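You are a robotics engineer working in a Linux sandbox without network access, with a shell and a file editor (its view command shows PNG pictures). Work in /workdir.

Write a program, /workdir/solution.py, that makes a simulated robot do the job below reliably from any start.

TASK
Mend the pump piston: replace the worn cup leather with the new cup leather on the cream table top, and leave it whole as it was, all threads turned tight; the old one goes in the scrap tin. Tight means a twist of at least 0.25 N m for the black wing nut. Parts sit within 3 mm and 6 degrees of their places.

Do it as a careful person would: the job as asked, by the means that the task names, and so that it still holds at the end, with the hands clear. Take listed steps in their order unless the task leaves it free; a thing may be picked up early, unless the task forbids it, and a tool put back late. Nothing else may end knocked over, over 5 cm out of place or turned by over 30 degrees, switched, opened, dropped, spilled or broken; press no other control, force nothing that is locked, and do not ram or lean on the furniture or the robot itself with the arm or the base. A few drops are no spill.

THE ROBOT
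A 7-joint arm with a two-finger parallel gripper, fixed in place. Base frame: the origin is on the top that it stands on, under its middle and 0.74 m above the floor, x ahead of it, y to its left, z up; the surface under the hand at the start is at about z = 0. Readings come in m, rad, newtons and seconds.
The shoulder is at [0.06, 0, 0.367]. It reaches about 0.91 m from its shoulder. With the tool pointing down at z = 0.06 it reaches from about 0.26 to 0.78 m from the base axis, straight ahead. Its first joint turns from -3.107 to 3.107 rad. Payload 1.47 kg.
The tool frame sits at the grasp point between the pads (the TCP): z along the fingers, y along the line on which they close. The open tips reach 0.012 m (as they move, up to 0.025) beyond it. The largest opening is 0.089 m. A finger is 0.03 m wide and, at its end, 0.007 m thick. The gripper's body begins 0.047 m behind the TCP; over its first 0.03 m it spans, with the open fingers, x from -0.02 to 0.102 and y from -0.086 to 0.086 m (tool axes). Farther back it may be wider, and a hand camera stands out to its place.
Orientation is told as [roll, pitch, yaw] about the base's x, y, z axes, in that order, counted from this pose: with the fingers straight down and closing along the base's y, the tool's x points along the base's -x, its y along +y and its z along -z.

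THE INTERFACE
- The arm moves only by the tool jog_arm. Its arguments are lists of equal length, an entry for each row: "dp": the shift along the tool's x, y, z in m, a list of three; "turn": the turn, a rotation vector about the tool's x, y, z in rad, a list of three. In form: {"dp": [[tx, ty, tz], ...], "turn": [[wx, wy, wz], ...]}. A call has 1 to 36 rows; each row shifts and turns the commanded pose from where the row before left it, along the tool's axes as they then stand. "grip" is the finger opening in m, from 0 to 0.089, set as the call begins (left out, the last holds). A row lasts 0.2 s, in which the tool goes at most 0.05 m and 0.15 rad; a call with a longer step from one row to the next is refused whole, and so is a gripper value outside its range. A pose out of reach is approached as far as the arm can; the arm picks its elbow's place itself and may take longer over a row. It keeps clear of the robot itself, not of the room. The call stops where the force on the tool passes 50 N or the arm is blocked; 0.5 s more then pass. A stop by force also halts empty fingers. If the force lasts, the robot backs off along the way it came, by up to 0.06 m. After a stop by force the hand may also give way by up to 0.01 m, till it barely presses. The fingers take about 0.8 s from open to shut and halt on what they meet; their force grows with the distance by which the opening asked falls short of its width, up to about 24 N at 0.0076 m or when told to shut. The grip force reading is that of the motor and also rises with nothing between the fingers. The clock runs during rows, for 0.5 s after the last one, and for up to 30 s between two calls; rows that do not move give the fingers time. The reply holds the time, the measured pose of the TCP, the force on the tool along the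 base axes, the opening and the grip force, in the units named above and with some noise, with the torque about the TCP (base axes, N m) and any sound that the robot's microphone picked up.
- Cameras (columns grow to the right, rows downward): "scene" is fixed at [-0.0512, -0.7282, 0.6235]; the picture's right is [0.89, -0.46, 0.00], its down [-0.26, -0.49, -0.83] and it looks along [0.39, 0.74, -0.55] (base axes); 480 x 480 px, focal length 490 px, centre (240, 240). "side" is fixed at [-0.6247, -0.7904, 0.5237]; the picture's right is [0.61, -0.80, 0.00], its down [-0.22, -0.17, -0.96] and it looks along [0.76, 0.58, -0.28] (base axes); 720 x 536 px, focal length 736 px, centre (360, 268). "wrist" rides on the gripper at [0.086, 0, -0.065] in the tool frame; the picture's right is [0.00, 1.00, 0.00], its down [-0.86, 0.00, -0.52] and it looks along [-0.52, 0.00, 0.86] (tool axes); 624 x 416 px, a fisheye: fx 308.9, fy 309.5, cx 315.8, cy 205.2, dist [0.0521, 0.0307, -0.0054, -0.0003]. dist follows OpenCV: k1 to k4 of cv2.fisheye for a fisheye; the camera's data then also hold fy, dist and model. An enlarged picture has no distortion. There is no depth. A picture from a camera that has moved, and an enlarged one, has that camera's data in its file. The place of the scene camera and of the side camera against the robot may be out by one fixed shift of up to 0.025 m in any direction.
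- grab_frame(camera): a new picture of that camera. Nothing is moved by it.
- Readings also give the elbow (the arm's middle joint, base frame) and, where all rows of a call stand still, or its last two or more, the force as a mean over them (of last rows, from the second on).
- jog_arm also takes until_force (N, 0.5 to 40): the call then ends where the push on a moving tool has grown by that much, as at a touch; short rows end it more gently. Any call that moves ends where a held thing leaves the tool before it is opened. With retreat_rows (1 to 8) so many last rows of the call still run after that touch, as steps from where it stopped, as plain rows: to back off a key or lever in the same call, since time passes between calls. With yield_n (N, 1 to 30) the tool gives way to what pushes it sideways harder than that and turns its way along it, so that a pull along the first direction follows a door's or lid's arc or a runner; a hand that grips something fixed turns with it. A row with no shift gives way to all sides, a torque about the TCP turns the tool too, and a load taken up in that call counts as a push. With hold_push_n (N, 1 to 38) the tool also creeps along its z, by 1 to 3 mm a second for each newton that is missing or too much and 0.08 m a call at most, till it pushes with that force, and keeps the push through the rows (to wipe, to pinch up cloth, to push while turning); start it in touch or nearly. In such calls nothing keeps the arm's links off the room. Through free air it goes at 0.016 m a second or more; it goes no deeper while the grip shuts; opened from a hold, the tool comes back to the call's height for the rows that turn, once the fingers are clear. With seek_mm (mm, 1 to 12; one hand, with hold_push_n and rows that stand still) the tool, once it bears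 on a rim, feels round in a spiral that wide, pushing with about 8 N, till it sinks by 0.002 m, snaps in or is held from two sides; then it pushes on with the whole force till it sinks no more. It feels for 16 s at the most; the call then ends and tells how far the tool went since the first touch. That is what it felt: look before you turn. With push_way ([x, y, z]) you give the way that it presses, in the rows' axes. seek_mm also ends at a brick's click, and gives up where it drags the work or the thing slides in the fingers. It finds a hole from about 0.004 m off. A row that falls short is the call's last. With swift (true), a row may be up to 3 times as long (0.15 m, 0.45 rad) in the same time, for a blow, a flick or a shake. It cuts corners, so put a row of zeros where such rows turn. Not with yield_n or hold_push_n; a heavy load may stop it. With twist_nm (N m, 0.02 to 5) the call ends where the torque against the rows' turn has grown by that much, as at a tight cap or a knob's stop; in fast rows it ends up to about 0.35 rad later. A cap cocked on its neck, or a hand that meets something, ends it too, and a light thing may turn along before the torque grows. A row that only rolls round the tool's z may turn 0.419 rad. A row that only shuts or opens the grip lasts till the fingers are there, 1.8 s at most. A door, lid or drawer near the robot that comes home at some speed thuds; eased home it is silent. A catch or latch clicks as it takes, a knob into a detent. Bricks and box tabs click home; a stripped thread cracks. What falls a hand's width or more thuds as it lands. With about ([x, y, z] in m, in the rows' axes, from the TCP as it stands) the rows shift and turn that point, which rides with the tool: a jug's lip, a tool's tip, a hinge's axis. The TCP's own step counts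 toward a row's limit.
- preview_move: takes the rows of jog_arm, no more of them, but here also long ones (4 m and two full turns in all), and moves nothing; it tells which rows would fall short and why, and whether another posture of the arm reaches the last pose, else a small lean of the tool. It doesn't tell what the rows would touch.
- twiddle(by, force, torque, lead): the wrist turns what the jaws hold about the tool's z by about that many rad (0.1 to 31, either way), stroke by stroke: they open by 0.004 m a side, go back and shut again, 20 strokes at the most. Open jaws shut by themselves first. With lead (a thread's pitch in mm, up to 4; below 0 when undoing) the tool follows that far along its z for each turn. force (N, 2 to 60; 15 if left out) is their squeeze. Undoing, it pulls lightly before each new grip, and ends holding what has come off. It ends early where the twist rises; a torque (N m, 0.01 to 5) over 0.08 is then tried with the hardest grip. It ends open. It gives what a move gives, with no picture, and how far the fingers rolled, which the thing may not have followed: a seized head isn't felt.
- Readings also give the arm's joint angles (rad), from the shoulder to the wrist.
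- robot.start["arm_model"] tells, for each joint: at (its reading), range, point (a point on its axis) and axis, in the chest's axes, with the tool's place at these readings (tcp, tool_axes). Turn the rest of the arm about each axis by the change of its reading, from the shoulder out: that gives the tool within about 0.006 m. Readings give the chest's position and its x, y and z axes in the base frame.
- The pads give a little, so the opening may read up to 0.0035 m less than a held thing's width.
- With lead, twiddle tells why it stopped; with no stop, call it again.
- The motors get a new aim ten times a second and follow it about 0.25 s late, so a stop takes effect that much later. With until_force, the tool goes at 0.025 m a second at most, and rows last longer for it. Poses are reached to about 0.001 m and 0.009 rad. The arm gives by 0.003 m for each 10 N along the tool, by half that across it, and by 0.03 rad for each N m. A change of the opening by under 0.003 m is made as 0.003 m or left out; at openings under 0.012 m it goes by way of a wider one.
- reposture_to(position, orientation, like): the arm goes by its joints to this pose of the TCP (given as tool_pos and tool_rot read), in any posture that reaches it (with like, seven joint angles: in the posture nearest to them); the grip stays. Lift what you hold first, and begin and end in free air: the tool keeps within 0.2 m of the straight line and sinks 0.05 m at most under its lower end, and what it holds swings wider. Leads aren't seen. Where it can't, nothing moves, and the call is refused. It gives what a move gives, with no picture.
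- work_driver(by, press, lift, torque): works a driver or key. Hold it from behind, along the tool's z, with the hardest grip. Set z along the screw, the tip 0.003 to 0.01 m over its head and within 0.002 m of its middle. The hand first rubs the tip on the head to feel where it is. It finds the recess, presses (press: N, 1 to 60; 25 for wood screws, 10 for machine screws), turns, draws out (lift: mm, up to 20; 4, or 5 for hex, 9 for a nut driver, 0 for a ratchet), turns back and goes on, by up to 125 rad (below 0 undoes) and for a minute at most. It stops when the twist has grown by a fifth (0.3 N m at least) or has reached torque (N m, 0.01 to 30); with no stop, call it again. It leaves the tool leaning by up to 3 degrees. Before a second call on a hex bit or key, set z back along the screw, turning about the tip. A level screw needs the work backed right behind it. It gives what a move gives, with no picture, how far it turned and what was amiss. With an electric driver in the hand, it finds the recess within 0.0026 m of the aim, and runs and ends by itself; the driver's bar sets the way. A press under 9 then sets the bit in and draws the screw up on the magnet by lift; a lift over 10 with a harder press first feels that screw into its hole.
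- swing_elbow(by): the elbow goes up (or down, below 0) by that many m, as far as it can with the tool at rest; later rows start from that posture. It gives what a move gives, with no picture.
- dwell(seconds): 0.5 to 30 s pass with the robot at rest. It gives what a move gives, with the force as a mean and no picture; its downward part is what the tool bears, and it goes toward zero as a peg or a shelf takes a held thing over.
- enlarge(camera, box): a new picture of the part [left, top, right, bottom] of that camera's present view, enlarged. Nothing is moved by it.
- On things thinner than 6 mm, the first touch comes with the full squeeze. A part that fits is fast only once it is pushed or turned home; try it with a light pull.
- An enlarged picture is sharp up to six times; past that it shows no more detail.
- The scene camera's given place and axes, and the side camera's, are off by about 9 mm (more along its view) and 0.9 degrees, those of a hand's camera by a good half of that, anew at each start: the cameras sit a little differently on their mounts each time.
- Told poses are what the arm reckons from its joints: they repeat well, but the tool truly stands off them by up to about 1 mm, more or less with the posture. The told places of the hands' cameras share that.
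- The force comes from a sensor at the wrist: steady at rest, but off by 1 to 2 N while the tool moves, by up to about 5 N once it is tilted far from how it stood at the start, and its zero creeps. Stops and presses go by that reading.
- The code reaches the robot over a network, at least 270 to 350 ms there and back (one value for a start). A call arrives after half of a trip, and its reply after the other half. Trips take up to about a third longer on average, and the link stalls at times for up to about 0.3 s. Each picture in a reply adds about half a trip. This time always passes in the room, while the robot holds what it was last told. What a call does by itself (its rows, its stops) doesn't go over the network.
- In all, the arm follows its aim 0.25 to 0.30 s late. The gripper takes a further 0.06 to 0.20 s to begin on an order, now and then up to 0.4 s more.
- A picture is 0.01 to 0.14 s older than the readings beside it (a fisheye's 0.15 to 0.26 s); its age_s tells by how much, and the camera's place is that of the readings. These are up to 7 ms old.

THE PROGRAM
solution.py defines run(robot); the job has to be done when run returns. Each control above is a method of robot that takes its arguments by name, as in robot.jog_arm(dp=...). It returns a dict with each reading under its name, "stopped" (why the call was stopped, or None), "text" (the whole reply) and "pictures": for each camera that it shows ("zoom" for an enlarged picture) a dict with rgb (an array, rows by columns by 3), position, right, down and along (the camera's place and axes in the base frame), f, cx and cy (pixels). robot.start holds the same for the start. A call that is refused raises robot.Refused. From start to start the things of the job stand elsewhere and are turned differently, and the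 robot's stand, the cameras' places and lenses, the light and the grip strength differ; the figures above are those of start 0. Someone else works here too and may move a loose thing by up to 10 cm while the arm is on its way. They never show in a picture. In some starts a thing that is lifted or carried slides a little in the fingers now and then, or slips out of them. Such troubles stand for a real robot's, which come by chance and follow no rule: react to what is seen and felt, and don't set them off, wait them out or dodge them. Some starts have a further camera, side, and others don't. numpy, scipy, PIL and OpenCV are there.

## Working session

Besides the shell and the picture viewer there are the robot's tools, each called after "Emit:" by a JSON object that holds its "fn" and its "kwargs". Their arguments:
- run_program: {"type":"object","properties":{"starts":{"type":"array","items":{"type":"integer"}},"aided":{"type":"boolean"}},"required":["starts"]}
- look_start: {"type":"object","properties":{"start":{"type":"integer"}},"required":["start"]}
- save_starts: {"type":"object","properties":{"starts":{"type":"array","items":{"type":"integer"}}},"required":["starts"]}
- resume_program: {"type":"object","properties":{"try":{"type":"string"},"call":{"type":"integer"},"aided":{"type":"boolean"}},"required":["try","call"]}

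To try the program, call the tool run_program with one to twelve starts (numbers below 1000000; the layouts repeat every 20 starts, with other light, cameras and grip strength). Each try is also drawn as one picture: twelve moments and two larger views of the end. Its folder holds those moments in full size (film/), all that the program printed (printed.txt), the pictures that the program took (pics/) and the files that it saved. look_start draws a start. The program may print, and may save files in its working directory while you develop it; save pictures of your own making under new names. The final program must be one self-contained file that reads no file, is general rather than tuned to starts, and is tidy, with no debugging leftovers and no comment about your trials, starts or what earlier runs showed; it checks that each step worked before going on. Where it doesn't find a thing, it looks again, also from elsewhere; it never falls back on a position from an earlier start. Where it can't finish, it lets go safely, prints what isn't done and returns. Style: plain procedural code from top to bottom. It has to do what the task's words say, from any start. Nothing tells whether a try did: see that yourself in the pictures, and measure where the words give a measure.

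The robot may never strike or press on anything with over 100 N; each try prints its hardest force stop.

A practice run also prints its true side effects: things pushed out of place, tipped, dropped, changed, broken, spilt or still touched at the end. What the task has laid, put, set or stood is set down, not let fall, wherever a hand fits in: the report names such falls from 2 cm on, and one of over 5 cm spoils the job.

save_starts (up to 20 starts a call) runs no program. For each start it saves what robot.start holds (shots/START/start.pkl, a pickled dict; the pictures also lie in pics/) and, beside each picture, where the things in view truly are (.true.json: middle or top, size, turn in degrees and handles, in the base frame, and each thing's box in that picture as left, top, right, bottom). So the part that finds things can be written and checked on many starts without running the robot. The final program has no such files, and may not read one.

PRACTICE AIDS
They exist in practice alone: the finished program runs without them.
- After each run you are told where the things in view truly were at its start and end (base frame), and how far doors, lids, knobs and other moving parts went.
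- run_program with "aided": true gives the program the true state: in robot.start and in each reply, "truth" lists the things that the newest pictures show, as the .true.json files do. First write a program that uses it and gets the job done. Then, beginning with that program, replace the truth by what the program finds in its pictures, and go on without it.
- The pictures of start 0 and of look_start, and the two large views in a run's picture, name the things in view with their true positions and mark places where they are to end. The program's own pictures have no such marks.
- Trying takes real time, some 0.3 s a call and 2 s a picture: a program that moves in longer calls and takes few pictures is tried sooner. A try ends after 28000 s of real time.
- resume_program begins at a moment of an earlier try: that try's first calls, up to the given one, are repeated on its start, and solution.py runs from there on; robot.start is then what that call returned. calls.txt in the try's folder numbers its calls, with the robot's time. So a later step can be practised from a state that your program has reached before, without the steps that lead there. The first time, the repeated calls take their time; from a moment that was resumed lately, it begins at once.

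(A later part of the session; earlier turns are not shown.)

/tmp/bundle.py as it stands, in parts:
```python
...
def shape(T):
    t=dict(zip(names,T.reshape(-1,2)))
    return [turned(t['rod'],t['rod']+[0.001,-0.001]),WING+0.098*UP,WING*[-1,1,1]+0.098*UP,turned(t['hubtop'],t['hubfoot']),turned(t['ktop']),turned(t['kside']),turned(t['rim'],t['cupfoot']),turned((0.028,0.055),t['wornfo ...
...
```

Emit:
{"fn": "run_program", "kwargs": {"starts": [300,302,305,309,311,312,313,314,317,318,322,334]}}

```text
start 300: the program ran to its end; ended at 702 s after 328 calls; force stops 0; side effects: none; picture: runs/046_start300/film.png
truly, at the start (base frame, m): valve cage middle [0.34, -0.25, 0.028], turned -90.0 degrees; cup leather middle [0.221, -0.172, 0.008], turned 17.0 degrees; brass spacer middle [0.34, -0.25, 0.057], turned -90.0 degrees; cup leather middle [0.34, -0.25, 0.077], turned -90.0 degrees; iron keeper middle [0.34, -0.25, 0.086], turned -90.0 degrees; black wing nut middle [0.34, -0.25, 0.108], turned -90.0 degrees; worn cup leather middle [0.34, -0.25, 0.048], turned -90.0 degrees; scrap tin top [0.242, 0.02, 0.004], turned -86.0 degrees; scrap tin middle [0.242, 0.02, 0.018], turned -86.0 degrees; pump piston leaflet middle [0.555, -0.252, 0.133], turned -97.0 degrees; pump handle middle [0.45, 0.385, 0.012], turned -90.0 degrees
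truly, at the end (base frame, m): valve cage middle [0.34, -0.249, 0.028], turned -91.0 degrees; cup leather middle [0.34, -0.25, 0.047], turned -71.0 degrees; brass spacer middle [0.341, -0.25, 0.057], turned -87.0 degrees; cup leather middle [0.341, -0.25, 0.077], turned -91.0 degrees; iron keeper middle [0.341, -0.249, 0.086], turned -88.0 degrees; black wing nut middle [0.34, -0.25, 0.108], turned 17.0 degrees; worn cup leather middle [0.244, 0.02, 0.012], turned 47.0 degrees; scrap tin top [0.243, 0.02, 0.004], turned -86.0 degrees; pump piston leaflet middle [0.555, -0.252, 0.133], turned -97.0 degrees; scrap tin middle [0.243, 0.02, 0.018], turned -86.0 degrees
The piston is mended.
t 701.8

start 302: the program ran to its end; ended at 863 s after 371 calls; force stops 0; side effects: none; picture: runs/046_start302/film.png
truly, at the start (base frame, m): valve cage middle [0.134, -0.276, 0.028], turned -135.0 degrees; cup leather middle [0.229, -0.119, 0.008], turned 87.0 degrees; brass spacer middle [0.134, -0.276, 0.057], turned -135.0 degrees; cup leather middle [0.134, -0.276, 0.077], turned -135.0 degrees; iron keeper middle [0.134, -0.276, 0.086], turned -135.0 degrees; black wing nut middle [0.134, -0.276, 0.108], turned -135.0 degrees; worn cup leather middle [0.134, -0.276, 0.048], turned -135.0 degrees; scrap tin top [0.328, 0.055, 0.004], turned -131.0 degrees; pump piston leaflet middle [0.309, -0.44, 0.133], turned -134.0 degrees; tallow pot middle [-0.17, -0.58, 0.031], turned -135.0 degrees; pump barrel middle [0.063, -0.771, 0.13], turned -135.0 degrees
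truly, at the end (base frame, m): valve cage middle [0.134, -0.276, 0.028], turned -135.0 degrees; cup leather middle [0.135, -0.276, 0.047], turned -40.0 degrees; brass spacer middle [0.135, -0.277, 0.057], turned -135.0 degrees; cup leather middle [0.134, -0.276, 0.077], turned -132.0 degrees; iron keeper middle [0.135, -0.276, 0.086], turned -144.0 degrees; black wing nut middle [0.134, -0.276, 0.108], turned 154.0 degrees; worn cup leather middle [0.329, 0.055, 0.012], turned 19.0 degrees; scrap tin top [0.328, 0.055, 0.004], turned -131.0 degrees; pump piston leaflet middle [0.309, -0.44, 0.133], turned -134.0 degrees
The piston is mended.
t 863.3

start 305: the program ran to its end; ended at 704 s after 323 calls; force stops 0; side effects: none; picture: runs/046_start305/film.png
truly, at the start (base frame, m): valve cage middle [0.34, 0.35, 0.028], turned -90.0 degrees; cup leather middle [0.245, 0.155, 0.008], turned -36.0 degrees; brass spacer middle [0.34, 0.35, 0.057], turned -90.0 degrees; cup leather middle [0.34, 0.35, 0.077], turned -90.0 degrees; iron keeper middle [0.34, 0.35, 0.086], turned -90.0 degrees; black wing nut middle [0.34, 0.35, 0.108], turned -90.0 degrees; worn cup leather middle [0.34, 0.35, 0.048], turned -90.0 degrees; scrap tin top [0.332, 0.659, 0.004], turned -92.0 degrees; pump piston leaflet middle [0.552, 0.405, 0.133], turned -102.0 degrees
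truly, at the end (base frame, m): valve cage middle [0.34, 0.349, 0.028], turned -90.0 degrees; cup leather middle [0.339, 0.35, 0.047], turned -113.0 degrees; brass spacer middle [0.34, 0.351, 0.057], turned -88.0 degrees; cup leather middle [0.339, 0.35, 0.077], turned -94.0 degrees; iron keeper middle [0.339, 0.351, 0.086], turned -87.0 degrees; black wing nut middle [0.34, 0.35, 0.108], turned -72.0 degrees; worn cup leather middle [0.332, 0.659, 0.012], turned -30.0 degrees; scrap tin top [0.332, 0.659, 0.004], turned -92.0 degrees; pump piston leaflet middle [0.552, 0.405, 0.133], turned -102.0 degrees; scrap tin middle [0.332, 0.659, 0.018], turned -92.0 degrees
The piston is mended.
t 703.4

start 309: the program ran to its end; ended at 773 s after 352 calls; force stops 0; side effects: none; picture: runs/046_start309/film.png
truly, at the start (base frame, m): valve cage middle [0.559, 0.007, 0.028], turned -135.0 degrees; cup leather middle [0.474, -0.1, 0.008], turned -78.0 degrees; brass spacer middle [0.559, 0.007, 0.057], turned -135.0 degrees; cup leather middle [0.559, 0.007, 0.077], turned -135.0 degrees; iron keeper middle [0.559, 0.007, 0.086], turned -135.0 degrees; black wing nut middle [0.559, 0.007, 0.108], turned -135.0 degrees; worn cup leather middle [0.559, 0.007, 0.048], turned -135.0 degrees; scrap tin top [0.697, 0.257, 0.004], turned -134.0 degrees; scrap tin middle [0.697, 0.257, 0.018], turned -134.0 degrees
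truly, at the end (base frame, m): valve cage middle [0.559, 0.006, 0.028], turned -136.0 degrees; cup leather middle [0.558, 0.007, 0.047], turned -163.0 degrees; brass spacer middle [0.558, 0.006, 0.057], turned -135.0 degrees; cup leather middle [0.558, 0.007, 0.077], turned -171.0 degrees; iron keeper middle [0.558, 0.006, 0.086], turned -143.0 degrees; black wing nut middle [0.559, 0.007, 0.108], turned -120.0 degrees; worn cup leather middle [0.697, 0.257, 0.012], turned -67.0 degrees; scrap tin top [0.697, 0.257, 0.004], turned -134.0 degrees; pump piston leaflet middle [0.866, 0.022, 0.133], turned -128.0 degrees; scrap tin middle [0.697, 0.257, 0.018], turned -134.0 degrees
The piston is mended.
t 772.5

start 311: the program ran to its end; ended at 764 s after 349 calls; force stops 0; side effects: none; picture: runs/046_start311/film.png
truly, at the start (base frame, m): valve cage middle [0.3, -0.39, 0.028], turned -180.0 degrees; cup leather middle [0.079, -0.373, 0.008], turned -171.0 degrees; brass spacer middle [0.3, -0.39, 0.057], turned -180.0 degrees; cup leather middle [0.3, -0.39, 0.077], turned -180.0 degrees; iron keeper middle [0.3, -0.39, 0.086], turned -180.0 degrees; black wing nut middle [0.3, -0.39, 0.108], turned -180.0 degrees; worn cup leather middle [0.3, -0.39, 0.048], turned -180.0 degrees; scrap tin top [0.613, -0.286, 0.004], turned 143.0 degrees
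truly, at the end (base frame, m): valve cage middle [0.3, -0.39, 0.028], turned 180.0 degrees; cup leather middle [0.3, -0.39, 0.047], turned 129.0 degrees; brass spacer middle [0.3, -0.391, 0.057], turned 178.0 degrees; cup leather middle [0.3, -0.39, 0.077], turned -14.0 degrees; iron keeper middle [0.3, -0.391, 0.086], turned 179.0 degrees; black wing nut middle [0.3, -0.39, 0.108], turned -175.0 degrees; worn cup leather middle [0.615, -0.286, 0.012], turned -8.0 degrees; scrap tin top [0.613, -0.286, 0.004], turned 143.0 degrees; pump piston leaflet middle [0.441, -0.642, 0.133], turned 167.0 degrees
The piston is mended.
t 763.9

start 312: the program ran to its end; ended at 733 s after 341 calls; force stops 0; side effects: none; picture: runs/046_start312/film.png
truly, at the start (base frame, m): valve cage middle [0.3, -0.39, 0.028], turned -180.0 degrees; cup leather middle [0.357, -0.48, 0.008], turned -62.0 degrees; brass spacer middle [0.3, -0.39, 0.057], turned -180.0 degrees; cup leather middle [0.3, -0.39, 0.077], turned -180.0 degrees; iron keeper middle [0.3, -0.39, 0.086], turned -180.0 degrees; black wing nut middle [0.3, -0.39, 0.108], turned -180.0 degrees; worn cup leather middle [0.3, -0.39, 0.048], turned -180.0 degrees; scrap tin top [0.592, -0.356, 0.004], turned 151.0 degrees; pump barrel middle [-0.1, -0.69, 0.13], turned 180.0 degrees; tallow pot middle [-0.13, -0.39, 0.031], turned 180.0 degrees
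truly, at the end (base frame, m): valve cage middle [0.3, -0.391, 0.028], turned -152.0 degrees; cup leather middle [0.3, -0.39, 0.047], turned 79.0 degrees; brass spacer middle [0.3, -0.389, 0.057], turned 180.0 degrees; cup leather middle [0.3, -0.39, 0.077], turned 179.0 degrees; iron keeper middle [0.3, -0.391, 0.086], turned 98.0 degrees; black wing nut middle [0.3, -0.39, 0.108], turned -175.0 degrees; worn cup leather middle [0.593, -0.356, 0.012], turned -127.0 degrees; scrap tin top [0.592, -0.356, 0.004], turned 151.0 degrees; pump piston leaflet middle [0.505, -0.656, 0.133], turned -179.0 degrees; scrap tin middle [0.592, -0.356, 0.018], turned 151.0 degrees
The piston is mended.
t 732.8

start 313: the program ran to its end; ended at 801 s after 361 calls; force stops 0; side effects: none; picture: runs/046_start313/film.png
truly, at the start (base frame, m): valve cage middle [0.4, -0.39, 0.028], turned -180.0 degrees; cup leather middle [0.148, -0.436, 0.008], turned 37.0 degrees; brass spacer middle [0.4, -0.39, 0.057], turned -180.0 degrees; cup leather middle [0.4, -0.39, 0.077], turned -180.0 degrees; iron keeper middle [0.4, -0.39, 0.086], turned -180.0 degrees; black wing nut middle [0.4, -0.39, 0.108], turned -180.0 degrees; worn cup leather middle [0.4, -0.39, 0.048], turned -180.0 degrees; scrap tin top [0.685, -0.261, 0.004], turned -158.0 degrees; scrap tin middle [0.685, -0.261, 0.018], turned -158.0 degrees
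truly, at the end (base frame, m): valve cage middle [0.4, -0.39, 0.028], turned 180.0 degrees; cup leather middle [0.401, -0.39, 0.047], turned -23.0 degrees; brass spacer middle [0.401, -0.39, 0.057], turned 175.0 degrees; cup leather middle [0.401, -0.39, 0.077], turned 168.0 degrees; iron keeper middle [0.4, -0.391, 0.086], turned 176.0 degrees; black wing nut middle [0.4, -0.39, 0.108], turned 13.0 degrees; worn cup leather middle [0.685, -0.261, 0.012], turned -80.0 degrees; scrap tin top [0.685, -0.261, 0.004], turned -158.0 degrees; pump piston leaflet middle [0.614, -0.652, 0.133], turned -168.0 degrees; scrap tin middle [0.685, -0.261, 0.018], turned -158.0 degrees
The piston is mended.
t 801.0

start 314: the program ran to its end; ended at 831 s after 346 calls; force stops 0; side effects: none; picture: runs/046_start314/film.png
truly, at the start (base frame, m): valve cage middle [0.629, -0.078, 0.028], turned -45.0 degrees; cup leather middle [0.812, -0.117, 0.008], turned -83.0 degrees; brass spacer middle [0.629, -0.078, 0.057], turned -45.0 degrees; cup leather middle [0.629, -0.078, 0.077], turned -45.0 degrees; iron keeper middle [0.629, -0.078, 0.086], turned -45.0 degrees; black wing nut middle [0.629, -0.078, 0.108], turned -45.0 degrees; worn cup leather middle [0.629, -0.078, 0.048], turned -45.0 degrees; scrap tin top [0.325, 0.162, 0.004], turned -16.0 degrees
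truly, at the end (base frame, m): valve cage middle [0.63, -0.078, 0.028], turned -36.0 degrees; cup leather middle [0.629, -0.078, 0.047], turned 177.0 degrees; brass spacer middle [0.629, -0.078, 0.057], turned -53.0 degrees; cup leather middle [0.629, -0.078, 0.077], turned -44.0 degrees; iron keeper middle [0.628, -0.078, 0.086], turned -52.0 degrees; black wing nut middle [0.629, -0.078, 0.108], turned 57.0 degrees; worn cup leather middle [0.324, 0.163, 0.012], turned 103.0 degrees; scrap tin top [0.325, 0.162, 0.004], turned -16.0 degrees; pump piston leaflet middle [0.647, 0.21, 0.133], turned -32.0 degrees
The piston is mended.
t 830.9

start 317: the program ran to its end; ended at 752 s after 336 calls; force stops 0; side effects: none; picture: runs/046_start317/film.png
truly, at the start (base frame, m): valve cage middle [0.39, -0.1, 0.028], turned -90.0 degrees; cup leather middle [0.457, -0.101, 0.008], turned -149.0 degrees; brass spacer middle [0.39, -0.1, 0.057], turned -90.0 degrees; cup leather middle [0.39, -0.1, 0.077], turned -90.0 degrees; iron keeper middle [0.39, -0.1, 0.086], turned -90.0 degrees; black wing nut middle [0.39, -0.1, 0.108], turned -90.0 degrees; worn cup leather middle [0.39, -0.1, 0.048], turned -90.0 degrees; scrap tin top [0.269, 0.151, 0.004], turned -82.0 degrees; scrap tin middle [0.269, 0.151, 0.018], turned -82.0 degrees; pump piston leaflet middle [0.619, 0.067, 0.133], turned -93.0 degrees
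truly, at the end (base frame, m): valve cage middle [0.391, -0.099, 0.028], turned -92.0 degrees; cup leather middle [0.39, -0.1, 0.047], turned -115.0 degrees; brass spacer middle [0.389, -0.1, 0.057], turned -100.0 degrees; cup leather middle [0.39, -0.1, 0.077], turned -94.0 degrees; iron keeper middle [0.391, -0.1, 0.086], turned -92.0 degrees; black wing nut middle [0.39, -0.1, 0.108], turned 50.0 degrees; worn cup leather middle [0.267, 0.151, 0.012], turned 48.0 degrees; scrap tin top [0.269, 0.151, 0.004], turned -82.0 degrees; pump piston leaflet middle [0.619, 0.067, 0.133], turned -93.0 degrees; scrap tin middle [0.269, 0.151, 0.018], turned -82.0 degrees
The piston is mended.
t 751.4

start 318: the program ran to its end; ended at 693 s after 321 calls; force stops 0; side effects: none; picture: runs/046_start318/film.png
truly, at the start (base frame, m): valve cage middle [0.35, -0.34, 0.028], turned -180.0 degrees; cup leather middle [0.235, -0.097, 0.008], turned -2.0 degrees; brass spacer middle [0.35, -0.34, 0.057], turned -180.0 degrees; cup leather middle [0.35, -0.34, 0.077], turned -180.0 degrees; iron keeper middle [0.35, -0.34, 0.086], turned -180.0 degrees; black wing nut middle [0.35, -0.34, 0.108], turned -180.0 degrees; worn cup leather middle [0.35, -0.34, 0.048], turned -180.0 degrees; scrap tin top [0.678, -0.26, 0.004], turned -151.0 degrees; pump barrel middle [-0.05, -0.64, 0.13], turned 180.0 degrees; tallow pot middle [-0.08, -0.34, 0.031], turned 180.0 degrees; pump piston leaflet middle [0.486, -0.605, 0.133], turned -169.0 degrees
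truly, at the end (base frame, m): valve cage middle [0.351, -0.34, 0.028], turned -167.0 degrees; cup leather middle [0.351, -0.34, 0.047], turned -111.0 degrees; brass spacer middle [0.35, -0.341, 0.057], turned 175.0 degrees; cup leather middle [0.351, -0.34, 0.077], turned -176.0 degrees; iron keeper middle [0.351, -0.34, 0.086], turned 175.0 degrees; black wing nut middle [0.35, -0.34, 0.108], turned 174.0 degrees; worn cup leather middle [0.678, -0.26, 0.012], turned -71.0 degrees; scrap tin top [0.678, -0.26, 0.004], turned -151.0 degrees; pump piston leaflet middle [0.486, -0.605, 0.133], turned -169.0 degrees
The piston is mended.
t 692.7

start 322: the program ran to its end; ended at 715 s after 323 calls; force stops 0; side effects: none; picture: runs/046_start322/film.png
truly, at the start (base frame, m): valve cage middle [0.134, -0.276, 0.028], turned -135.0 degrees; cup leather middle [0.229, -0.119, 0.008], turned 87.0 degrees; brass spacer middle [0.134, -0.276, 0.057], turned -135.0 degrees; cup leather middle [0.134, -0.276, 0.077], turned -135.0 degrees; iron keeper middle [0.134, -0.276, 0.086], turned -135.0 degrees; black wing nut middle [0.134, -0.276, 0.108], turned -135.0 degrees; worn cup leather middle [0.134, -0.276, 0.048], turned -135.0 degrees; scrap tin top [0.328, 0.055, 0.004], turned -131.0 degrees; scrap tin middle [0.328, 0.055, 0.018], turned -131.0 degrees; pump handle middle [0.661, 0.095, 0.012], turned -135.0 degrees
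truly, at the end (base frame, m): valve cage middle [0.135, -0.276, 0.028], turned -135.0 degrees; cup leather middle [0.135, -0.276, 0.047], turned -41.0 degrees; brass spacer middle [0.134, -0.276, 0.057], turned -131.0 degrees; cup leather middle [0.134, -0.276, 0.077], turned -130.0 degrees; iron keeper middle [0.134, -0.276, 0.086], turned -127.0 degrees; black wing nut middle [0.134, -0.276, 0.108], turned -14.0 degrees; worn cup leather middle [0.328, 0.055, 0.012], turned 19.0 degrees; scrap tin top [0.328, 0.055, 0.004], turned -131.0 degrees; pump piston leaflet middle [0.309, -0.44, 0.133], turned -134.0 degrees
The piston is mended.
t 714.9

start 334: the program ran to its end; ended at 842 s after 360 calls; force stops 0; side effects: none; picture: runs/046_start334/film.png
truly, at the start (base frame, m): valve cage middle [0.629, -0.078, 0.028], turned -45.0 degrees; cup leather middle [0.812, -0.117, 0.008], turned -83.0 degrees; brass spacer middle [0.629, -0.078, 0.057], turned -45.0 degrees; cup leather middle [0.629, -0.078, 0.077], turned -45.0 degrees; iron keeper middle [0.629, -0.078, 0.086], turned -45.0 degrees; black wing nut middle [0.629, -0.078, 0.108], turned -45.0 degrees; worn cup leather middle [0.629, -0.078, 0.048], turned -45.0 degrees; scrap tin top [0.325, 0.162, 0.004], turned -16.0 degrees; scrap tin middle [0.325, 0.162, 0.018], turned -16.0 degrees; pump piston leaflet middle [0.647, 0.21, 0.133], turned -32.0 degrees; pump handle middle [0.258, 0.449, 0.012], turned -45.0 degrees
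truly, at the end (base frame, m): valve cage middle [0.629, -0.078, 0.028], turned -45.0 degrees; cup leather middle [0.629, -0.078, 0.047], turned -111.0 degrees; brass spacer middle [0.629, -0.079, 0.057], turned -53.0 degrees; cup leather middle [0.629, -0.078, 0.077], turned -43.0 degrees; iron keeper middle [0.629, -0.079, 0.086], turned -106.0 degrees; black wing nut middle [0.629, -0.078, 0.108], turned 53.0 degrees; worn cup leather middle [0.326, 0.164, 0.012], turned 103.0 degrees; scrap tin top [0.325, 0.162, 0.004], turned -16.0 degrees; pump piston leaflet middle [0.647, 0.21, 0.133], turned -32.0 degrees
The piston is mended.
t 841.9
```

```bash
cd /workdir; python3 dev/summ.py 046; ls runs/046_start312 | head -60; ls runs/046_start312/pics | head -20; ls runs/028_start248/pics | head; grep -n "valve" runs/028_start248/log.txt | head
```

```text
046_start300 seeks 2 |  
046_start302 seeks 5 |  
046_start305 seeks 2 |  
046_start309 seeks 5 | #136 DROP upper^; #136 heard: thud; #137 !set_down upper^; #137 !park upper^; #251 slid ironv x3 z-2 a-0.00 
046_start311 seeks 2 | #138 DROP upper^; #138 heard: thud; #140 !look_on_rod upper^; #140 !look_at upper^; #168 DROP brass^ 
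046_start312 seeks 4 | #221 slid upperv x3 z-1 a-0.00; #240 !pick_up ironv; #243 !look_at ironv 
046_start313 seeks 7 | #107 DROP wing^; #107 heard: thud; #108 !set_down wing^; #108 !park wing^; #109 !look_at wing^; #113 !look_at wing^; #151 DROP upper^; #151 heard: thud; #152 !set_down upper^; #152 !park upper^; #153 !look_at upper^; #289 slid wingv x2 z-3 a-0.03 
046_start314 seeks 4 | #188 !slide_onto_rod newv 
046_start317 seeks 3 | #186 !pick_up newv; #192 !pick_up newv 
046_start318 seeks 3 |  
046_start322 seeks 3 |  
046_start334 seeks 4 | #188 !pick_up newv; #191 !look_at newv; #202 !slide_onto_rod newv 
calls.txt
film
film.png
fits.pkl
log.txt
p_004.png
p_006.png
p_008.png
p_010.png
p_012.png
p_014.png
p_016.png
p_018.png
p_020.png
p_022.png
p_024.png
p_026.png
p_028.png
p_111.png
p_113.png
p_126.png
p_128.png
p_141.png
p_143.png
p_156.png
p_158.png
p_160.png
p_167.png
p_174.png
p_176.png
p_179.png
p_187.png
p_195.png
p_197.png
p_204.png
p_212.png
p_214.png
p_222.png
p_232.png
p_234.png
p_244.png
p_246.png
p_248.png
p_255.png
p_263.png
p_265.png
p_272.png
p_340.png
pics
printed.txt
solution.py
000_scene.json
000_scene.png
000_side.json
000_side.png
000_wrist.json
000_wrist.png
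005_wrist.json
005_wrist.png
007_wrist.json
007_wrist.png
010_wrist.json
010_wrist.png
012_wrist.json
012_wrist.png
015_wrist.json
015_wrist.png
018_zoom.json
018_zoom.png
020_zoom.json
020_zoom.png
ls: cannot access 'runs/028_start248/pics': No such file or directory
```

```bash
cd /workdir && python3 - <<'E'
import cv2, numpy as np
ns=[20,22,24,26,158,160,174,176,179,187,195,204,212,222,232,255,263,340]
ims=[]
for n in ns:
    im=cv2.imread(f'runs/046_start312/p_{n:03d}.png'); 
    h,w=im.shape[:2]; s=300/max(h,w); im=cv2.resize(im,None,fx=s,fy=s)
    c=np.zeros((300,300,3),np.uint8); c[:im.shape[0],:im.shape[1]]=im
    cv2.putText(c,str(n),(5,20),0,0.7,(0,255,255),2); ims.append(c)
cv2.imwrite('/tmp/m.png',np.vstack([np.hstack(ims[i:i+6]) for i in range(0,18,6)]))
E
python3 dev/brief.py 046_start312 176 275 all | cut -c1-200 | head -190
```

```text
FIT #176 [0.5935, -0.3555, 0.0115] tilt 0.00 ang 0.000 score 0.90
>bring ['new leather', 'fit_on_rod', 'seated']
#177 24  [0.3747 -0.4316 0.1812] [-0.002 -0.305 -1.918] F [0.1 -0.4 0.6] w 0.0707 q [-1.9 0.7 1.2 2.0 -1.2 1.0 -1.3]
#178 0 {by: 0.3} [0.3748 -0.4321 0.1816] [-0.002 -0.305 -1.916] F [0.1 -0.1 0.2] w 0.0707 q [-1.4 0.4 0.6 2.1 -0.8 0.7 -1.5]
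FIT #179 [0.3571, -0.4796, 0.0075] tilt 0.00 ang 0.000 score 0.87
<grip_stance [1.2339, -0.15, 2.779]
#180 3 {grip: 0.072} [0.3578 -0.4764 0.1795] [-0.001 -0.15 -1.906] F [0.3 -0.4 0.4] w 0.0707 q [-1.6 0.5 0.6 1.9 -0.6 0.8 -1.8]
#181 31 {uf4} [0.3577 -0.4775 0.0312] [0.0 -0.15 -1.906] F [0.0 -0.1 0.3] w 0.0707 q [-1.4 0.8 0.4 1.8 -0.8 0.6 -1.6]
#182 2  [0.3579 -0.4775 0.0299] [0.0 -0.15 -1.906] F [0.2 -0.2 0.3] w 0.0707 q [-1.4 0.8 0.4 1.8 -0.8 0.6 -1.6]
#183 2  [0.3585 -0.4766 0.0311] [0.0 -0.15 -1.906] F [0.0 -0.3 0.4] w 0.0707 q [-1.4 0.8 0.4 1.8 -0.8 0.6 -1.6]
#184 2 {grip: 0.0} [0.3584 -0.4768 0.032] [0.0 -0.15 -1.913] F [0.05 -0.02 1.59] w 0.0509 q [-1.4 0.8 0.4 1.8 -0.8 0.6 -1.6]
<take_hold True foot [0.0007, -0.0003, 0.0247] lean -0.150
<pick_up True
#185 5  [0.3584 -0.4765 0.1788] [0.0 -0.15 -1.913] F [0.3 -0.2 0.3] w 0.0509 q [-1.5 0.5 0.6 1.9 -0.6 0.8 -1.8]
>slide_onto_rod [0.04, -2.589]
#186 31  [0.3001 -0.3899 0.1802] [0.0 -0.002 0.555] F [-0.1 -0.2 0.4] w 0.0509 q [-1.1 0.2 0.1 2.3 -0.0 0.7 1.6]
FIT #187 [0.2998, -0.39, 0.1555] tilt 0.15 ang -0.013 score 0.83
<check_grip True foot [0.0004, 0.0, 0.0247] lean -0.137
#188 3  [0.2974 -0.3918 0.1491] [0.0 -0.138 0.552] F [0.2 -0.3 0.1] w 0.0509 q [-1.3 0.3 0.2 2.3 0.2 0.6 1.4]
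#189 18 {uf4} [0.2972 -0.3918 0.1222] [0.0 -0.138 0.552] F [0.2 0.1 1.1] w 0.0509 q [-1.2 0.3 0.2 2.3 0.2 0.5 1.4] STOP row 7: touch
#190 3 {hold_push_n: 7 seek_mm: 4} [0.2982 -0.3917 0.0717] [0.0 -0.122 0.55] F [-0.36 0.78 4.0] w 0.0509 q [-1.2 0.5 0.1 2.3 0.2 0.4 1.4] STOP row 3: it sank and bears again or is held from two sides
#191 2 {uf4} [0.2979 -0.3917 0.0716] [0.0 -0.122 0.55] F [-0.2 0.3 0.8] w 0.0509 q [-1.2 0.5 0.1 2.3 0.2 0.4 1.4] STOP row 2: touch
<slide_onto_rod True
#192 2 {grip: 0.072} [0.2979 -0.3917 0.0715] [0.0 -0.122 0.55] F [0.05 -0.21 0.47] w 0.0717 q [-1.2 0.5 0.1 2.3 0.2 0.4 1.4]
#193 4  [0.2975 -0.3919 0.1805] [0.0 -0.122 0.55] F [0.1 -0.1 0.3] w 0.0717 q [-1.2 0.2 0.1 2.3 0.2 0.7 1.4]
#194 2  [0.3013 -0.3901 0.1799] [0.002 0.0 0.552] F [0.2 0.2 0.1] w 0.0717 q [-1.1 0.2 0.1 2.3 -0.0 0.7 1.6]
FIT #195 [0.2998, -0.3903, 0.0473] tilt 0.00 ang 0.000 score 0.78
<look_on_rod True
>bring ['brass spacer', 'fit_on_rod', 'seated']
#196 10  [0.1039 -0.3651 0.1798] [-0.005 0.002 1.691] F [0.2 -0.2 0.4] w 0.0717 q [-1.3 -0.1 -0.1 2.6 -0.0 0.6 0.0]
FIT #197 [0.1044, -0.3666, 0.013] tilt 0.00 ang 0.000 score 0.90
<grip_stance [-1.4502, 0.0, 0.0]
#198 2 {grip: 0.062} [0.1046 -0.3674 0.1797] [0.002 -0.003 1.691] F [0.1 0.0 0.4] w 0.0614 q [-1.3 -0.1 -0.1 2.6 -0.0 0.6 0.0]
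#199 4  [0.1041 -0.3664 0.0714] [0.0 0.003 1.693] F [0.2 -0.2 0.6] w 0.0614 q [-1.4 0.3 -0.0 2.6 0.0 0.2 -0.0]
#200 8 {uf4} [0.1042 -0.3667 0.0363] [0.0 0.003 1.693] F [0.0 -0.1 0.4] w 0.0614 q [-1.4 0.4 -0.0 2.6 0.1 0.1 -0.0]
#201 2 {grip: 0.0} [0.1045 -0.3667 0.0365] [0.002 0.003 1.693] F [0.22 -0.17 0.66] w 0.0464 q [-1.4 0.4 -0.0 2.6 0.1 0.1 -0.0]
<take_hold True foot [-0.0001, 0.0, 0.0235] lean 0.003
<pick_up True
#202 5  [0.1047 -0.3667 0.1801] [0.002 0.0 1.691] F [0.2 -0.4 -2.3] w 0.0464 q [-1.4 -0.1 -0.1 2.6 -0.0 0.6 0.0]
>slide_onto_rod [0.044, -2.589]
#203 10  [0.3003 -0.3912 0.1806] [0.0 -0.003 0.555] F [0.0 -0.3 -2.3] w 0.0464 q [-1.1 0.2 0.1 2.3 -0.0 0.7 1.6]
FIT #204 [0.2993, -0.3913, 0.157] tilt 0.01 ang -0.000 score 0.89
<check_grip True foot [0.001, 0.0004, 0.0236] lean 0.003
#205 2  [0.3013 -0.3889 0.1533] [-0.003 0.003 0.546] F [0.1 -0.2 -2.3] w 0.0464 q [-1.1 0.2 0.1 2.3 -0.1 0.6 1.6]
#206 2  [0.3018 -0.3904 0.1538] [0.003 0.007 0.555] F [0.3 -0.1 -2.3] w 0.0464 q [-1.1 0.3 0.1 2.3 -0.1 0.6 1.6]
#207 2  [0.3008 -0.3898 0.1542] [-0.004 0.004 0.555] F [0.2 -0.3 -2.1] w 0.0464 q [-1.1 0.2 0.1 2.3 -0.1 0.6 1.6]
#208 17 {uf4} [0.3011 -0.3891 0.0804] [-0.004 0.004 0.555] F [0.1 -0.2 -2.1] w 0.0464 q [-1.1 0.4 0.1 2.3 -0.1 0.4 1.6] STOP row 17: touch
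<slide_onto_rod True
#209 2 {grip: 0.067} [0.3012 -0.3891 0.0804] [-0.004 0.004 0.555] F [0.08 -0.18 -0.14] w 0.0669 q [-1.1 0.4 0.1 2.3 -0.1 0.4 1.6]
#210 4  [0.3013 -0.3884 0.1803] [-0.004 0.004 0.555] F [0.3 0.0 0.0] w 0.0669 q [-1.1 0.2 0.1 2.3 -0.0 0.7 1.6]
#211 2  [0.3004 -0.3907 0.18] [0.009 0.0 0.555] F [0.1 -0.1 0.4] w 0.0669 q [-1.1 0.2 0.1 2.3 -0.0 0.7 1.6]
FIT #212 [0.3011, -0.389, 0.0564] tilt 0.00 ang 0.000 score 0.77
<look_on_rod True
>bring ['upper leather', 'fit_on_rod', 'seated']
#213 11  [0.1672 -0.478 0.1802] [-0.004 0.004 1.792] F [0.0 -0.3 0.1] w 0.0669 q [-1.5 0.3 0.1 2.2 -0.0 0.7 0.0]
FIT #214 [0.167, -0.4774, 0.0075] tilt 0.00 ang 0.000 score 0.89
<grip_stance [-1.3503, 0.0, 0.3388]
#215 2 {grip: 0.072} [0.1665 -0.4771 0.1801] [0.004 -0.003 1.793] F [0.1 -0.2 0.3] w 0.072 q [-1.5 0.3 0.1 2.1 -0.1 0.7 0.0]
#216 4  [0.1674 -0.4771 0.0626] [0.002 0.003 1.785] F [0.0 -0.3 0.4] w 0.072 q [-1.4 0.6 0.1 2.2 -0.1 0.4 0.1]
#217 8 {uf4} [0.1676 -0.4775 0.0288] [-0.003 -0.002 1.794] F [0.1 -0.2 0.4] w 0.072 q [-1.4 0.7 0.1 2.1 -0.1 0.4 0.1]
#218 2  [0.1668 -0.477 0.029] [-0.003 -0.002 1.794] F [0.2 -0.2 0.4] w 0.072 q [-1.4 0.7 0.1 2.1 -0.1 0.4 0.1]
#219 2 {grip: 0.0} [0.1665 -0.4782 0.0294] [0.0 0.004 1.794] F [-0.07 0.11 2.15] w 0.0499 q [-1.4 0.6 0.0 2.1 -0.1 0.4 0.1]
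<take_hold True foot [-0.0008, -0.0007, 0.0219] lean 0.004
<pick_up True
#220 5  [0.166 -0.4779 0.1793] [0.002 0.004 1.794] F [0.1 0.0 0.3] w 0.0499 q [-1.5 0.3 0.1 2.2 -0.0 0.7 0.0]
>slide_onto_rod [0.07, -2.589]
#221 11  [0.3011 -0.3904 0.1803] [-0.002 -0.002 0.551] F [0.1 -0.2 0.2] w 0.0499 q [-1.1 0.2 0.0 2.3 -0.0 0.7 1.6]
FIT #222 [0.2988, -0.3916, 0.1596] tilt 0.01 ang 0.003 score 0.80
<check_grip True foot [0.0026, 0.0002, 0.0207] lean 0.001
#223 2  [0.3027 -0.3885 0.1447] [0.002 -0.002 0.553] F [-0.2 -0.2 0.3] w 0.0499 q [-1.1 0.3 0.1 2.3 -0.0 0.6 1.6]
#224 12 {uf4} [0.302 -0.3886 0.1419] [0.002 0.0 0.553] F [-0.3 -0.7 0.7] w 0.0499 q [-1.1 0.3 0.1 2.3 -0.0 0.6 1.6] STOP row 3: touch
#225 3 {hold_push_n: 7 seek_mm: 4} [0.3019 -0.3896 0.1197] [0.014 -0.002 0.553] F [-1.55 0.88 4.58] w 0.0499 q [-1.1 0.3 0.1 2.3 -0.0 0.5 1.6] STOP row 3: it sank and bears again or is held from two s
#226 7 {uf4} [0.3021 -0.3897 0.1199] [0.014 -0.002 0.553] F [-0.1 0.0 0.8] w 0.0499 q [-1.1 0.3 0.1 2.3 -0.0 0.5 1.6] STOP row 2: touch
#227 3 {hold_push_n: 7 seek_mm: 4} [0.3009 -0.39 0.0993] [-0.002 -0.007 0.553] F [-0.64 1.08 5.44] w 0.0499 q [-1.1 0.4 0.1 2.3 -0.0 0.5 1.6] STOP row 3: it sank and bears again or is held from two si
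#228 2 {uf4} [0.301 -0.39 0.0993] [-0.002 -0.007 0.553] F [0.1 0.0 1.2] w 0.0499 q [-1.1 0.4 0.1 2.3 -0.0 0.5 1.6] STOP row 2: touch
<slide_onto_rod True
#229 2 {grip: 0.071} [0.301 -0.3901 0.0993] [-0.002 -0.007 0.553] F [0.04 -0.05 0.45] w 0.071 q [-1.1 0.4 0.1 2.3 -0.0 0.5 1.6]
#230 4  [0.3013 -0.3896 0.18] [-0.002 -0.007 0.553] F [0.1 -0.2 0.2] w 0.071 q [-1.1 0.2 0.0 2.3 -0.0 0.7 1.6]
#231 2  [0.3 -0.3905 0.18] [0.005 -0.003 0.553] F [0.3 -0.3 0.5] w 0.071 q [-1.1 0.2 0.0 2.3 -0.0 0.7 1.6]
FIT #232 [0.3002, -0.3903, 0.078] tilt 0.00 ang 0.000 score 0.82
<look_on_rod True
>bring ['iron keeper', 'fit_on_rod', 'seated']
#233 10  [0.2013 -0.275 0.1795] [0.005 0.003 1.595] F [0.1 -0.1 0.3] w 0.071 q [-1.1 -0.3 -0.0 2.8 -0.0 0.6 0.5]
FIT #234 [0.2008, -0.2758, 0.012] tilt 0.00 ang 0.000 score 0.75
<grip_stance [-1.5488, 0.0, 0.045]
#235 2 {grip: 0.062} [0.2011 -0.2763 0.1793] [-0.007 0.002 1.593] F [0.1 -0.4 0.6] w 0.0621 q [-1.1 -0.3 -0.0 2.8 -0.0 0.6 0.5]
#236 4  [0.1996 -0.2755 0.0721] [0.0 -0.002 1.593] F [-0.2 -0.5 0.6] w 0.0621 q [-1.1 0.2 0.0 2.8 -0.0 0.2 0.4]
#237 9 {uf4} [0.2013 -0.2755 0.0371] [-0.002 0.0 1.595] F [0.2 -0.3 0.5] w 0.0621 q [-1.1 0.3 0.0 2.8 0.0 0.0 0.4]
#238 2  [0.1999 -0.2762 0.0364] [-0.002 -0.002 1.593] F [0.1 -0.1 0.4] w 0.0621 q [-1.1 0.4 0.0 2.8 0.0 0.0 0.4]
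#239 2  [0.2013 -0.2758 0.037] [0.01 0.001 1.594] F [0.2 -0.2 0.3] w 0.0621 q [-1.1 0.3 -0.0 2.8 0.0 0.0 0.5]
#240 2 {grip: 0.0} [0.2013 -0.2758 0.037] [0.01 0.001 1.594] F [0.06 -0.18 0.44] w 0.0 q [-1.1 0.3 -0.0 2.8 0.0 0.0 0.5]
<take_hold False
<pick_up False
#241 2 {grip: 0.021} [0.2013 -0.2758 0.037] [0.01 0.001 1.594] F [0.05 -0.19 0.44] w 0.0208 q [-1.1 0.3 -0.0 2.8 0.0 0.0 0.5]
#242 5  [0.2005 -0.2749 0.1798] [0.0 0.002 1.594] F [0.3 -0.5 0.3] w 0.0208 q [-1.1 -0.3 -0.0 2.8 -0.0 0.6 0.5]
#243 2  [0.201 -0.2764 0.1795] [0.002 0.002 1.594] F [0.1 -0.3 0.0] w 0.0208 q [-1.1 -0.3 -0.0 2.8 -0.0 0.6 0.5]
FIT #244 [0.2211, -0.2824, 0.012] tilt 0.00 ang 0.000 score 0.10
<look_at False
#245 6 {grip: 0.089} [0.236 -0.3475 0.321] [-0.005 0.3 2.039] F [0.4 -0.4 0.3] w 0.089 q [-1.0 -0.5 -0.1 2.6 -0.1 0.7 0.1]
<sightings [[0.2708, -0.2778, 0.0]]
#247 8  [0.2714 -0.2775 0.1792] [-0.002 0.0 2.819] F [0.4 -0.3 0.6] w 0.089 q [-0.7 -0.1 -0.2 2.7 -0.0 0.6 -0.6]
FIT #248 [0.2708, -0.2783, 0.012] tilt 0.00 ang 0.000 score 0.65
<grip_stance [-0.3224, 0.0, 0.1022]
#249 2 {grip: 0.062} [0.2709 -0.2788 0.1803] [-0.002 0.002 2.817] F [0.2 -0.3 0.4] w 0.0621 q [-0.7 -0.1 -0.2 2.7 -0.0 0.6 -0.6]
#250 4  [0.2701 -0.2783 0.0716] [0.005 0.0 2.817] F [0.0 -0.2 0.5] w 0.0621 q [-0.8 0.3 -0.1 2.7 0.1 0.2 -0.7]
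#251 8 {uf4} [0.271 -0.2786 0.0367] [0.005 0.0 2.826] F [0.2 -0.1 0.4] w 0.0621 q [-0.8 0.4 -0.1 2.6 0.2 0.1 -0.7]
#252 2 {grip: 0.0} [0.2712 -0.2782 0.0367] [-0.004 0.0 2.824] F [0.08 -0.12 0.62] w 0.0461 q [-0.8 0.4 -0.0 2.6 0.2 0.1 -0.8]
<take_hold True foot [-0.0003, 0.0003, 0.0247] lean 0.000
<pick_up True
#253 5  [0.2705 -0.2778 0.1802] [0.009 0.0 2.824] F [-0.1 0.0 -1.9] w 0.0461 q [-0.7 -0.1 -0.2 2.7 -0.1 0.6 -0.6]
>slide_onto_rod [0.074, -2.589]
#254 19  [0.3013 -0.3902 0.1791] [0.004 -0.007 0.552] F [0.1 -0.3 -2.0] w 0.0461 q [-0.7 0.2 -0.3 2.3 0.1 0.7 1.5]
FIT #255 [0.3006, -0.3901, 0.1544] tilt 0.01 ang -0.004 score 0.87
<check_grip True foot [0.0007, 0.0004, 0.0247] lean 0.004
#256 2  [0.3013 -0.3897 0.1542] [-0.003 0.007 0.553] F [0.0 -0.1 -2.0] w 0.0461 q [-0.8 0.3 -0.2 2.3 0.1 0.6 1.5]
#257 11 {uf4} [0.3013 -0.3903 0.1271] [-0.003 0.007 0.553] F [0.1 0.0 -1.9] w 0.0461 q [-0.8 0.3 -0.2 2.3 0.1 0.5 1.5] STOP row 8: touch
#258 3 {hold_push_n: 7 seek_mm: 4} [0.3009 -0.3899 0.1105] [-0.001 0.009 0.553] F [-0.24 0.73 2.18] w 0.0461 q [-0.8 0.4 -0.2 2.3 0.1 0.5 1.5] STOP row 3: it sank and bears again or is held from two s
#259 2 {uf4} [0.3012 -0.3903 0.1105] [-0.003 0.009 0.553] F [0.1 -0.4 -1.9] w 0.0461 q [-0.8 0.4 -0.2 2.3 0.2 0.5 1.5] STOP row 2: touch
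<slide_onto_rod True
#260 2 {grip: 0.067} [0.3013 -0.3903 0.1105] [-0.003 0.009 0.553] F [-0.01 -0.18 0.09] w 0.0669 q [-0.8 0.4 -0.2 2.3 0.2 0.5 1.5]
#261 3  [0.3009 -0.3903 0.1798] [-0.003 0.009 0.553] F [0.1 -0.4 0.4] w 0.0669 q [-0.7 0.2 -0.3 2.3 0.1 0.7 1.5]
#262 2  [0.301 -0.39 0.1797] [0.002 0.001 0.553] F [0.0 -0.1 0.3] w 0.0669 q [-0.7 0.2 -0.3 2.3 0.1 0.7 1.5]
FIT #263 [0.3001, -0.3909, 0.0862] tilt 0.00 ang 0.000 score 0.76
<look_on_rod True
>bring ['wing nut', 'fit_on_rod', 'seated']
#264 16  [0.357 -0.2506 0.1799] [-0.005 0.0 2.442] F [0.1 -0.4 0.7] w 0.0669 q [-0.6 -0.0 -0.1 2.5 0.0 0.6 -0.0]
FIT #265 [0.3568, -0.2509, 0.0095] tilt 0.00 ang 2.055 score 0.79
<grip_stance [-1.4793, 0.0, 0.114]
#266 7 {grip: 0.038} [0.3569 -0.2508 0.1802] [0.0 0.002 1.66] F [-0.1 -0.3 0.4] w 0.0378 q [-0.6 -0.0 -0.1 2.5 -0.0 0.6 0.8]
#267 4  [0.356 -0.251 0.0626] [0.0 0.002 1.66] F [-0.1 -0.2 0.4] w 0.0378 q [-0.7 0.4 -0.0 2.5 0.0 0.2 0.8]
#268 8 {uf4} [0.3566 -0.2512 0.0278] [0.0 0.002 1.662] F [-0.1 -0.2 0.7] w 0.0378 q [-0.7 0.5 -0.0 2.5 0.0 0.2 0.8]
#269 2 {grip: 0.0} [0.357 -0.2515 0.0278] [0.005 -0.002 1.667] F [-0.01 -0.52 0.72] w 0.0211 q [-0.7 0.5 -0.0 2.5 0.0 0.2 0.8]
<take_hold True foot [-0.0005, 0.0001, 0.0183] lean -0.002
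<pick_up True
#270 5  [0.3562 -0.2509 0.1799] [-0.005 -0.005 1.665] F [0.0 -0.2 -0.4] w 0.0211 q [-0.6 -0.0 -0.1 2.5 0.0 0.6 0.8]
>slide_onto_rod [0.108, 0.5573]
#271 17  [0.3007 -0.3905 0.1801] [0.002 -0.007 -2.587] F [-0.1 -0.4 -0.3] w 0.0211 q [-0.9 0.2 -0.1 2.3 0.0 0.7 -1.6]
FIT #272 [0.3006, -0.3905, 0.1621] tilt 0.01 ang 0.018 score 0.63
<check_grip True foot [0.0001, -0.0001, 0.018] lean -0.020
#273 2  [0.3008 -0.3889 0.145] [-0.002 -0.017 -2.578] F [0.0 -0.1 -0.1] w 0.0211 q [-0.9 0.3 -0.1 2.3 0.0 0.6 -1.6]
#274 2  [0.3013 -0.3903 0.1445] [-0.002 -0.018 -2.586] F [0.0 -0.4 -0.1] w 0.0211 q [-0.9 0.3 -0.1 2.3 0.0 0.6 -1.6]
#275 4 {uf4} [0.3008 -0.3898 0.1363] [-0.002 -0.018 -2.586] F [-0.3 0.2 0.8] w 0.0211 q [-0.9 0.3 -0.1 2.3 0.0 0.6 -1.6] STOP row 4: touch
<slide_onto_rod True
```

View /tmp/m.png

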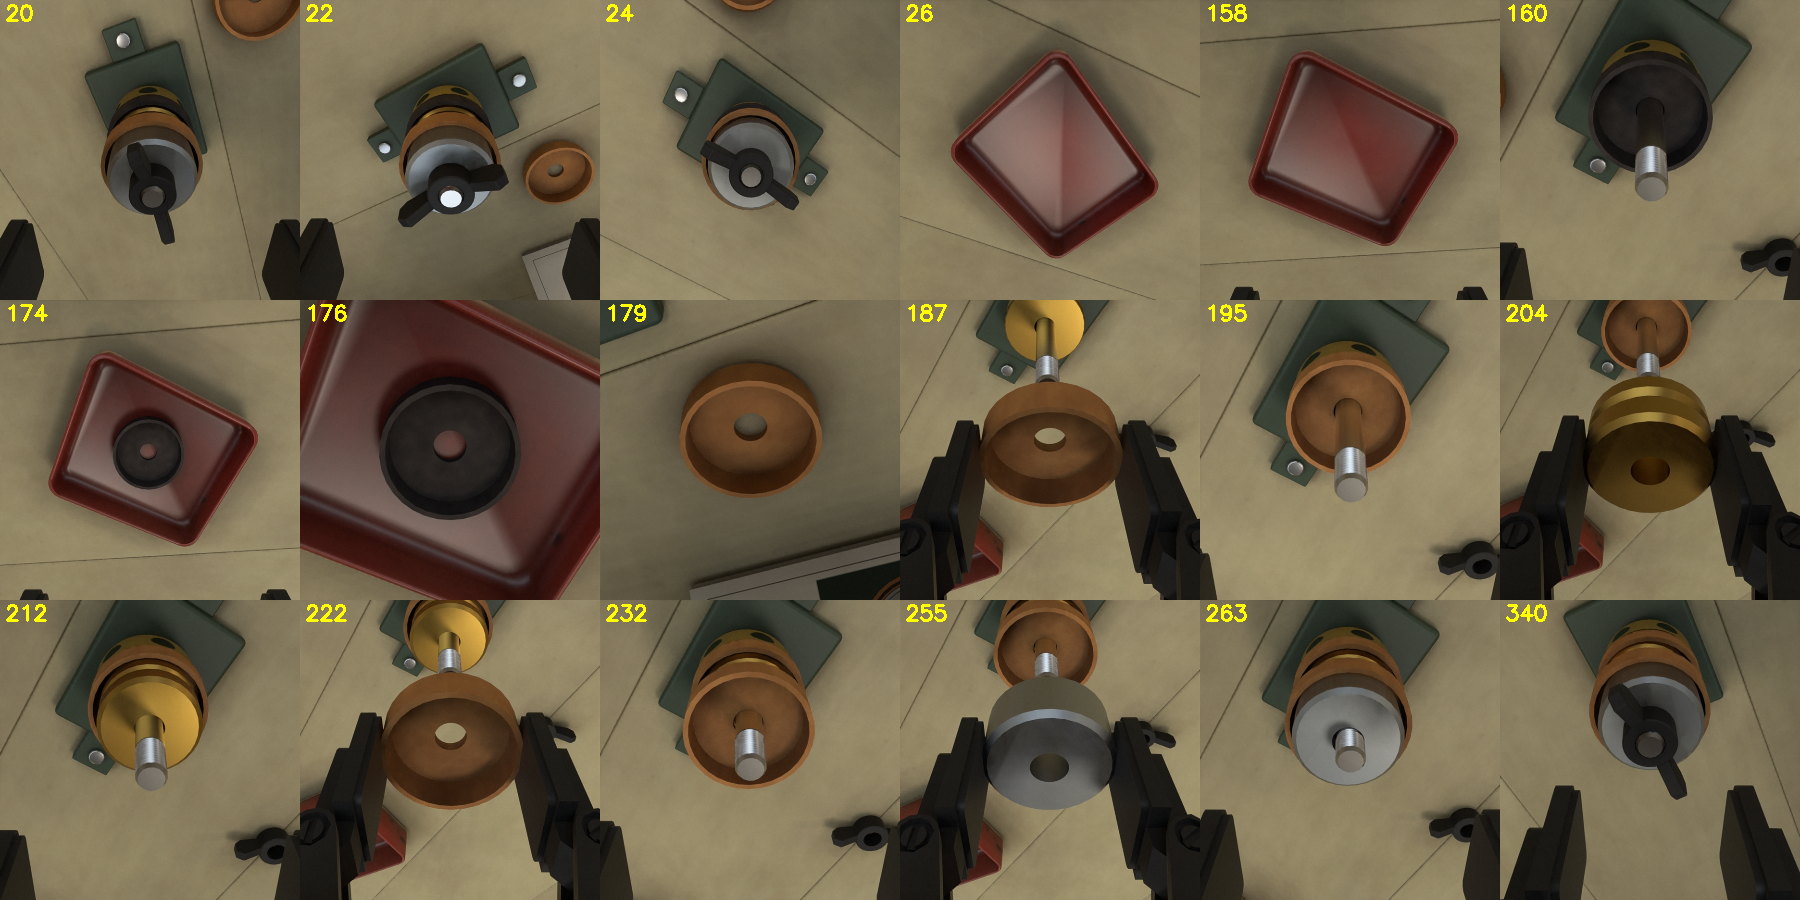

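```bash
cd /workdir && python3 - <<'E'
import re,glob
turn={'301':2,'312':28,'314':9,'318':13,'317':2,'309':1,'300':1,'248':25,'254':21}
for d in sorted(glob.glob('runs/04[56]_*'))+['runs/028_start248','runs/028_start254']:
    L=open(d+'/log.txt').read().split('\n')
    cur=None; out=[]; prev=None
    for l in L:
        m=re.match(r">bring \['([a-z ]+)', '(\w+)'",l)
        if m: cur=m.group(1)[:5]
        m=re.match(r"\s+#(\d+) ([\d.]+) .*?\[([-\d.]+), ([-\d.]+), ([-\d.]+)\] \[([-\d.]+), ([-\d.]+), ([-\d.]+)\]",l)
        if m:
            t,z=float(m.group(2)),float(m.group(5))
            if 'seek_mm' in l: out.append('%s %.3f>%.3f %.1fs'%(cur,prev[1],z,t-prev[0]))
            prev=(t,z)
    print(d[-3:],'%2d'%turn.get(d[-3:],0),' | '.join(out))
E
```

```text
301  2 upper 0.141>0.096 16.3s | wing  0.140>0.136 10.5s | wing  0.136>0.136 6.9s
303  0 new l 0.120>0.120 6.4s | new l 0.120>0.069 7.2s | brass 0.149>0.127 5.7s | brass 0.127>0.081 7.0s | upper 0.141>0.100 7.4s | iron  0.152>0.113 6.5s
304  0 new l 0.142>0.070 10.7s | brass 0.122>0.081 12.9s | iron  0.149>0.110 6.8s | wing  0.140>0.136 6.0s
306  0 new l 0.121>0.069 9.9s | upper 0.120>0.098 7.2s | iron  0.149>0.111 4.7s | wing  0.136>0.136 17.5s
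307  0 new l 0.121>0.071 10.4s | brass 0.149>0.078 24.0s | upper 0.121>0.098 18.9s | wing  0.139>0.136 10.8s
308  0 new l 0.142>0.070 10.0s | upper 0.142>0.100 6.9s | wing  0.142>0.137 13.6s
315  0 new l 0.121>0.070 8.5s | brass 0.127>0.079 20.6s | upper 0.119>0.098 18.8s | iron  0.128>0.112 6.1s
316  0 wing  0.139>0.137 17.5s
321  0 new l 0.122>0.066 21.3s | brass 0.149>0.079 23.2s | upper 0.120>0.098 10.1s | iron  0.149>0.111 7.1s | wing  0.136>0.136 6.2s | wing  0.136>0.135 5.7s | wing  0.135>0.135 6.4s
323  0 new l 0.142>0.070 8.6s | upper 0.138>0.099 7.8s | iron  0.140>0.110 5.2s | wing  0.141>0.136 6.9s
330  0 brass 0.128>0.081 6.0s | upper 0.119>0.098 7.0s | iron  0.148>0.111 6.8s
339  0 new l 0.120>0.070 6.2s
300  1 new l 0.121>0.067 21.1s | upper 0.119>0.098 5.6s
302  0 new l 0.122>0.069 7.9s | upper 0.141>0.119 5.5s | upper 0.119>0.088 21.0s | wing  0.136>0.136 4.7s | wing  0.136>0.135 9.4s
305  0 new l 0.120>0.069 6.6s | upper 0.141>0.096 20.2s
309  1 new l 0.120>0.070 5.8s | brass 0.128>0.081 7.9s | upper 0.133>0.095 9.6s | iron  0.136>0.111 6.7s | wing  0.139>0.139 8.2s
311  0 new l 0.120>0.070 8.2s | iron  0.127>0.110 5.9s
312 28 new l 0.122>0.072 8.8s | upper 0.142>0.120 5.1s | upper 0.120>0.099 6.5s | iron  0.127>0.111 4.0s
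313  0 new l 0.142>0.069 11.0s | brass 0.127>0.080 7.5s | upper 0.120>0.098 18.9s | iron  0.127>0.111 5.7s | wing  0.141>0.136 11.0s | wing  0.136>0.135 8.0s | wing  0.135>0.135 6.5s
314  9 brass 0.128>0.079 20.5s | upper 0.120>0.120 8.2s | upper 0.115>0.098 18.6s | iron  0.127>0.110 18.5s
317  2 new l 0.143>0.070 22.5s | upper 0.142>0.099 7.6s | iron  0.127>0.111 5.5s
318 13 brass 0.128>0.081 7.2s | iron  0.129>0.110 5.6s | wing  0.140>0.135 10.5s
322  0 new l 0.144>0.100 10.2s | upper 0.142>0.097 8.7s | wing  0.136>0.136 6.8s
334  0 new l 0.142>0.070 7.5s | brass 0.127>0.078 20.5s | upper 0.141>0.120 9.5s | wing  0.139>0.134 17.7s
248 25 new l 0.142>0.069 12.7s | brass 0.127>0.080 6.3s | upper 0.141>0.120 3.8s | upper 0.120>0.099 6.5s | wing  0.136>0.135 11.1s
254 21 new l 0.143>0.069 9.2s | brass 0.127>0.079 18.8s | upper 0.141>0.099 5.5s
```

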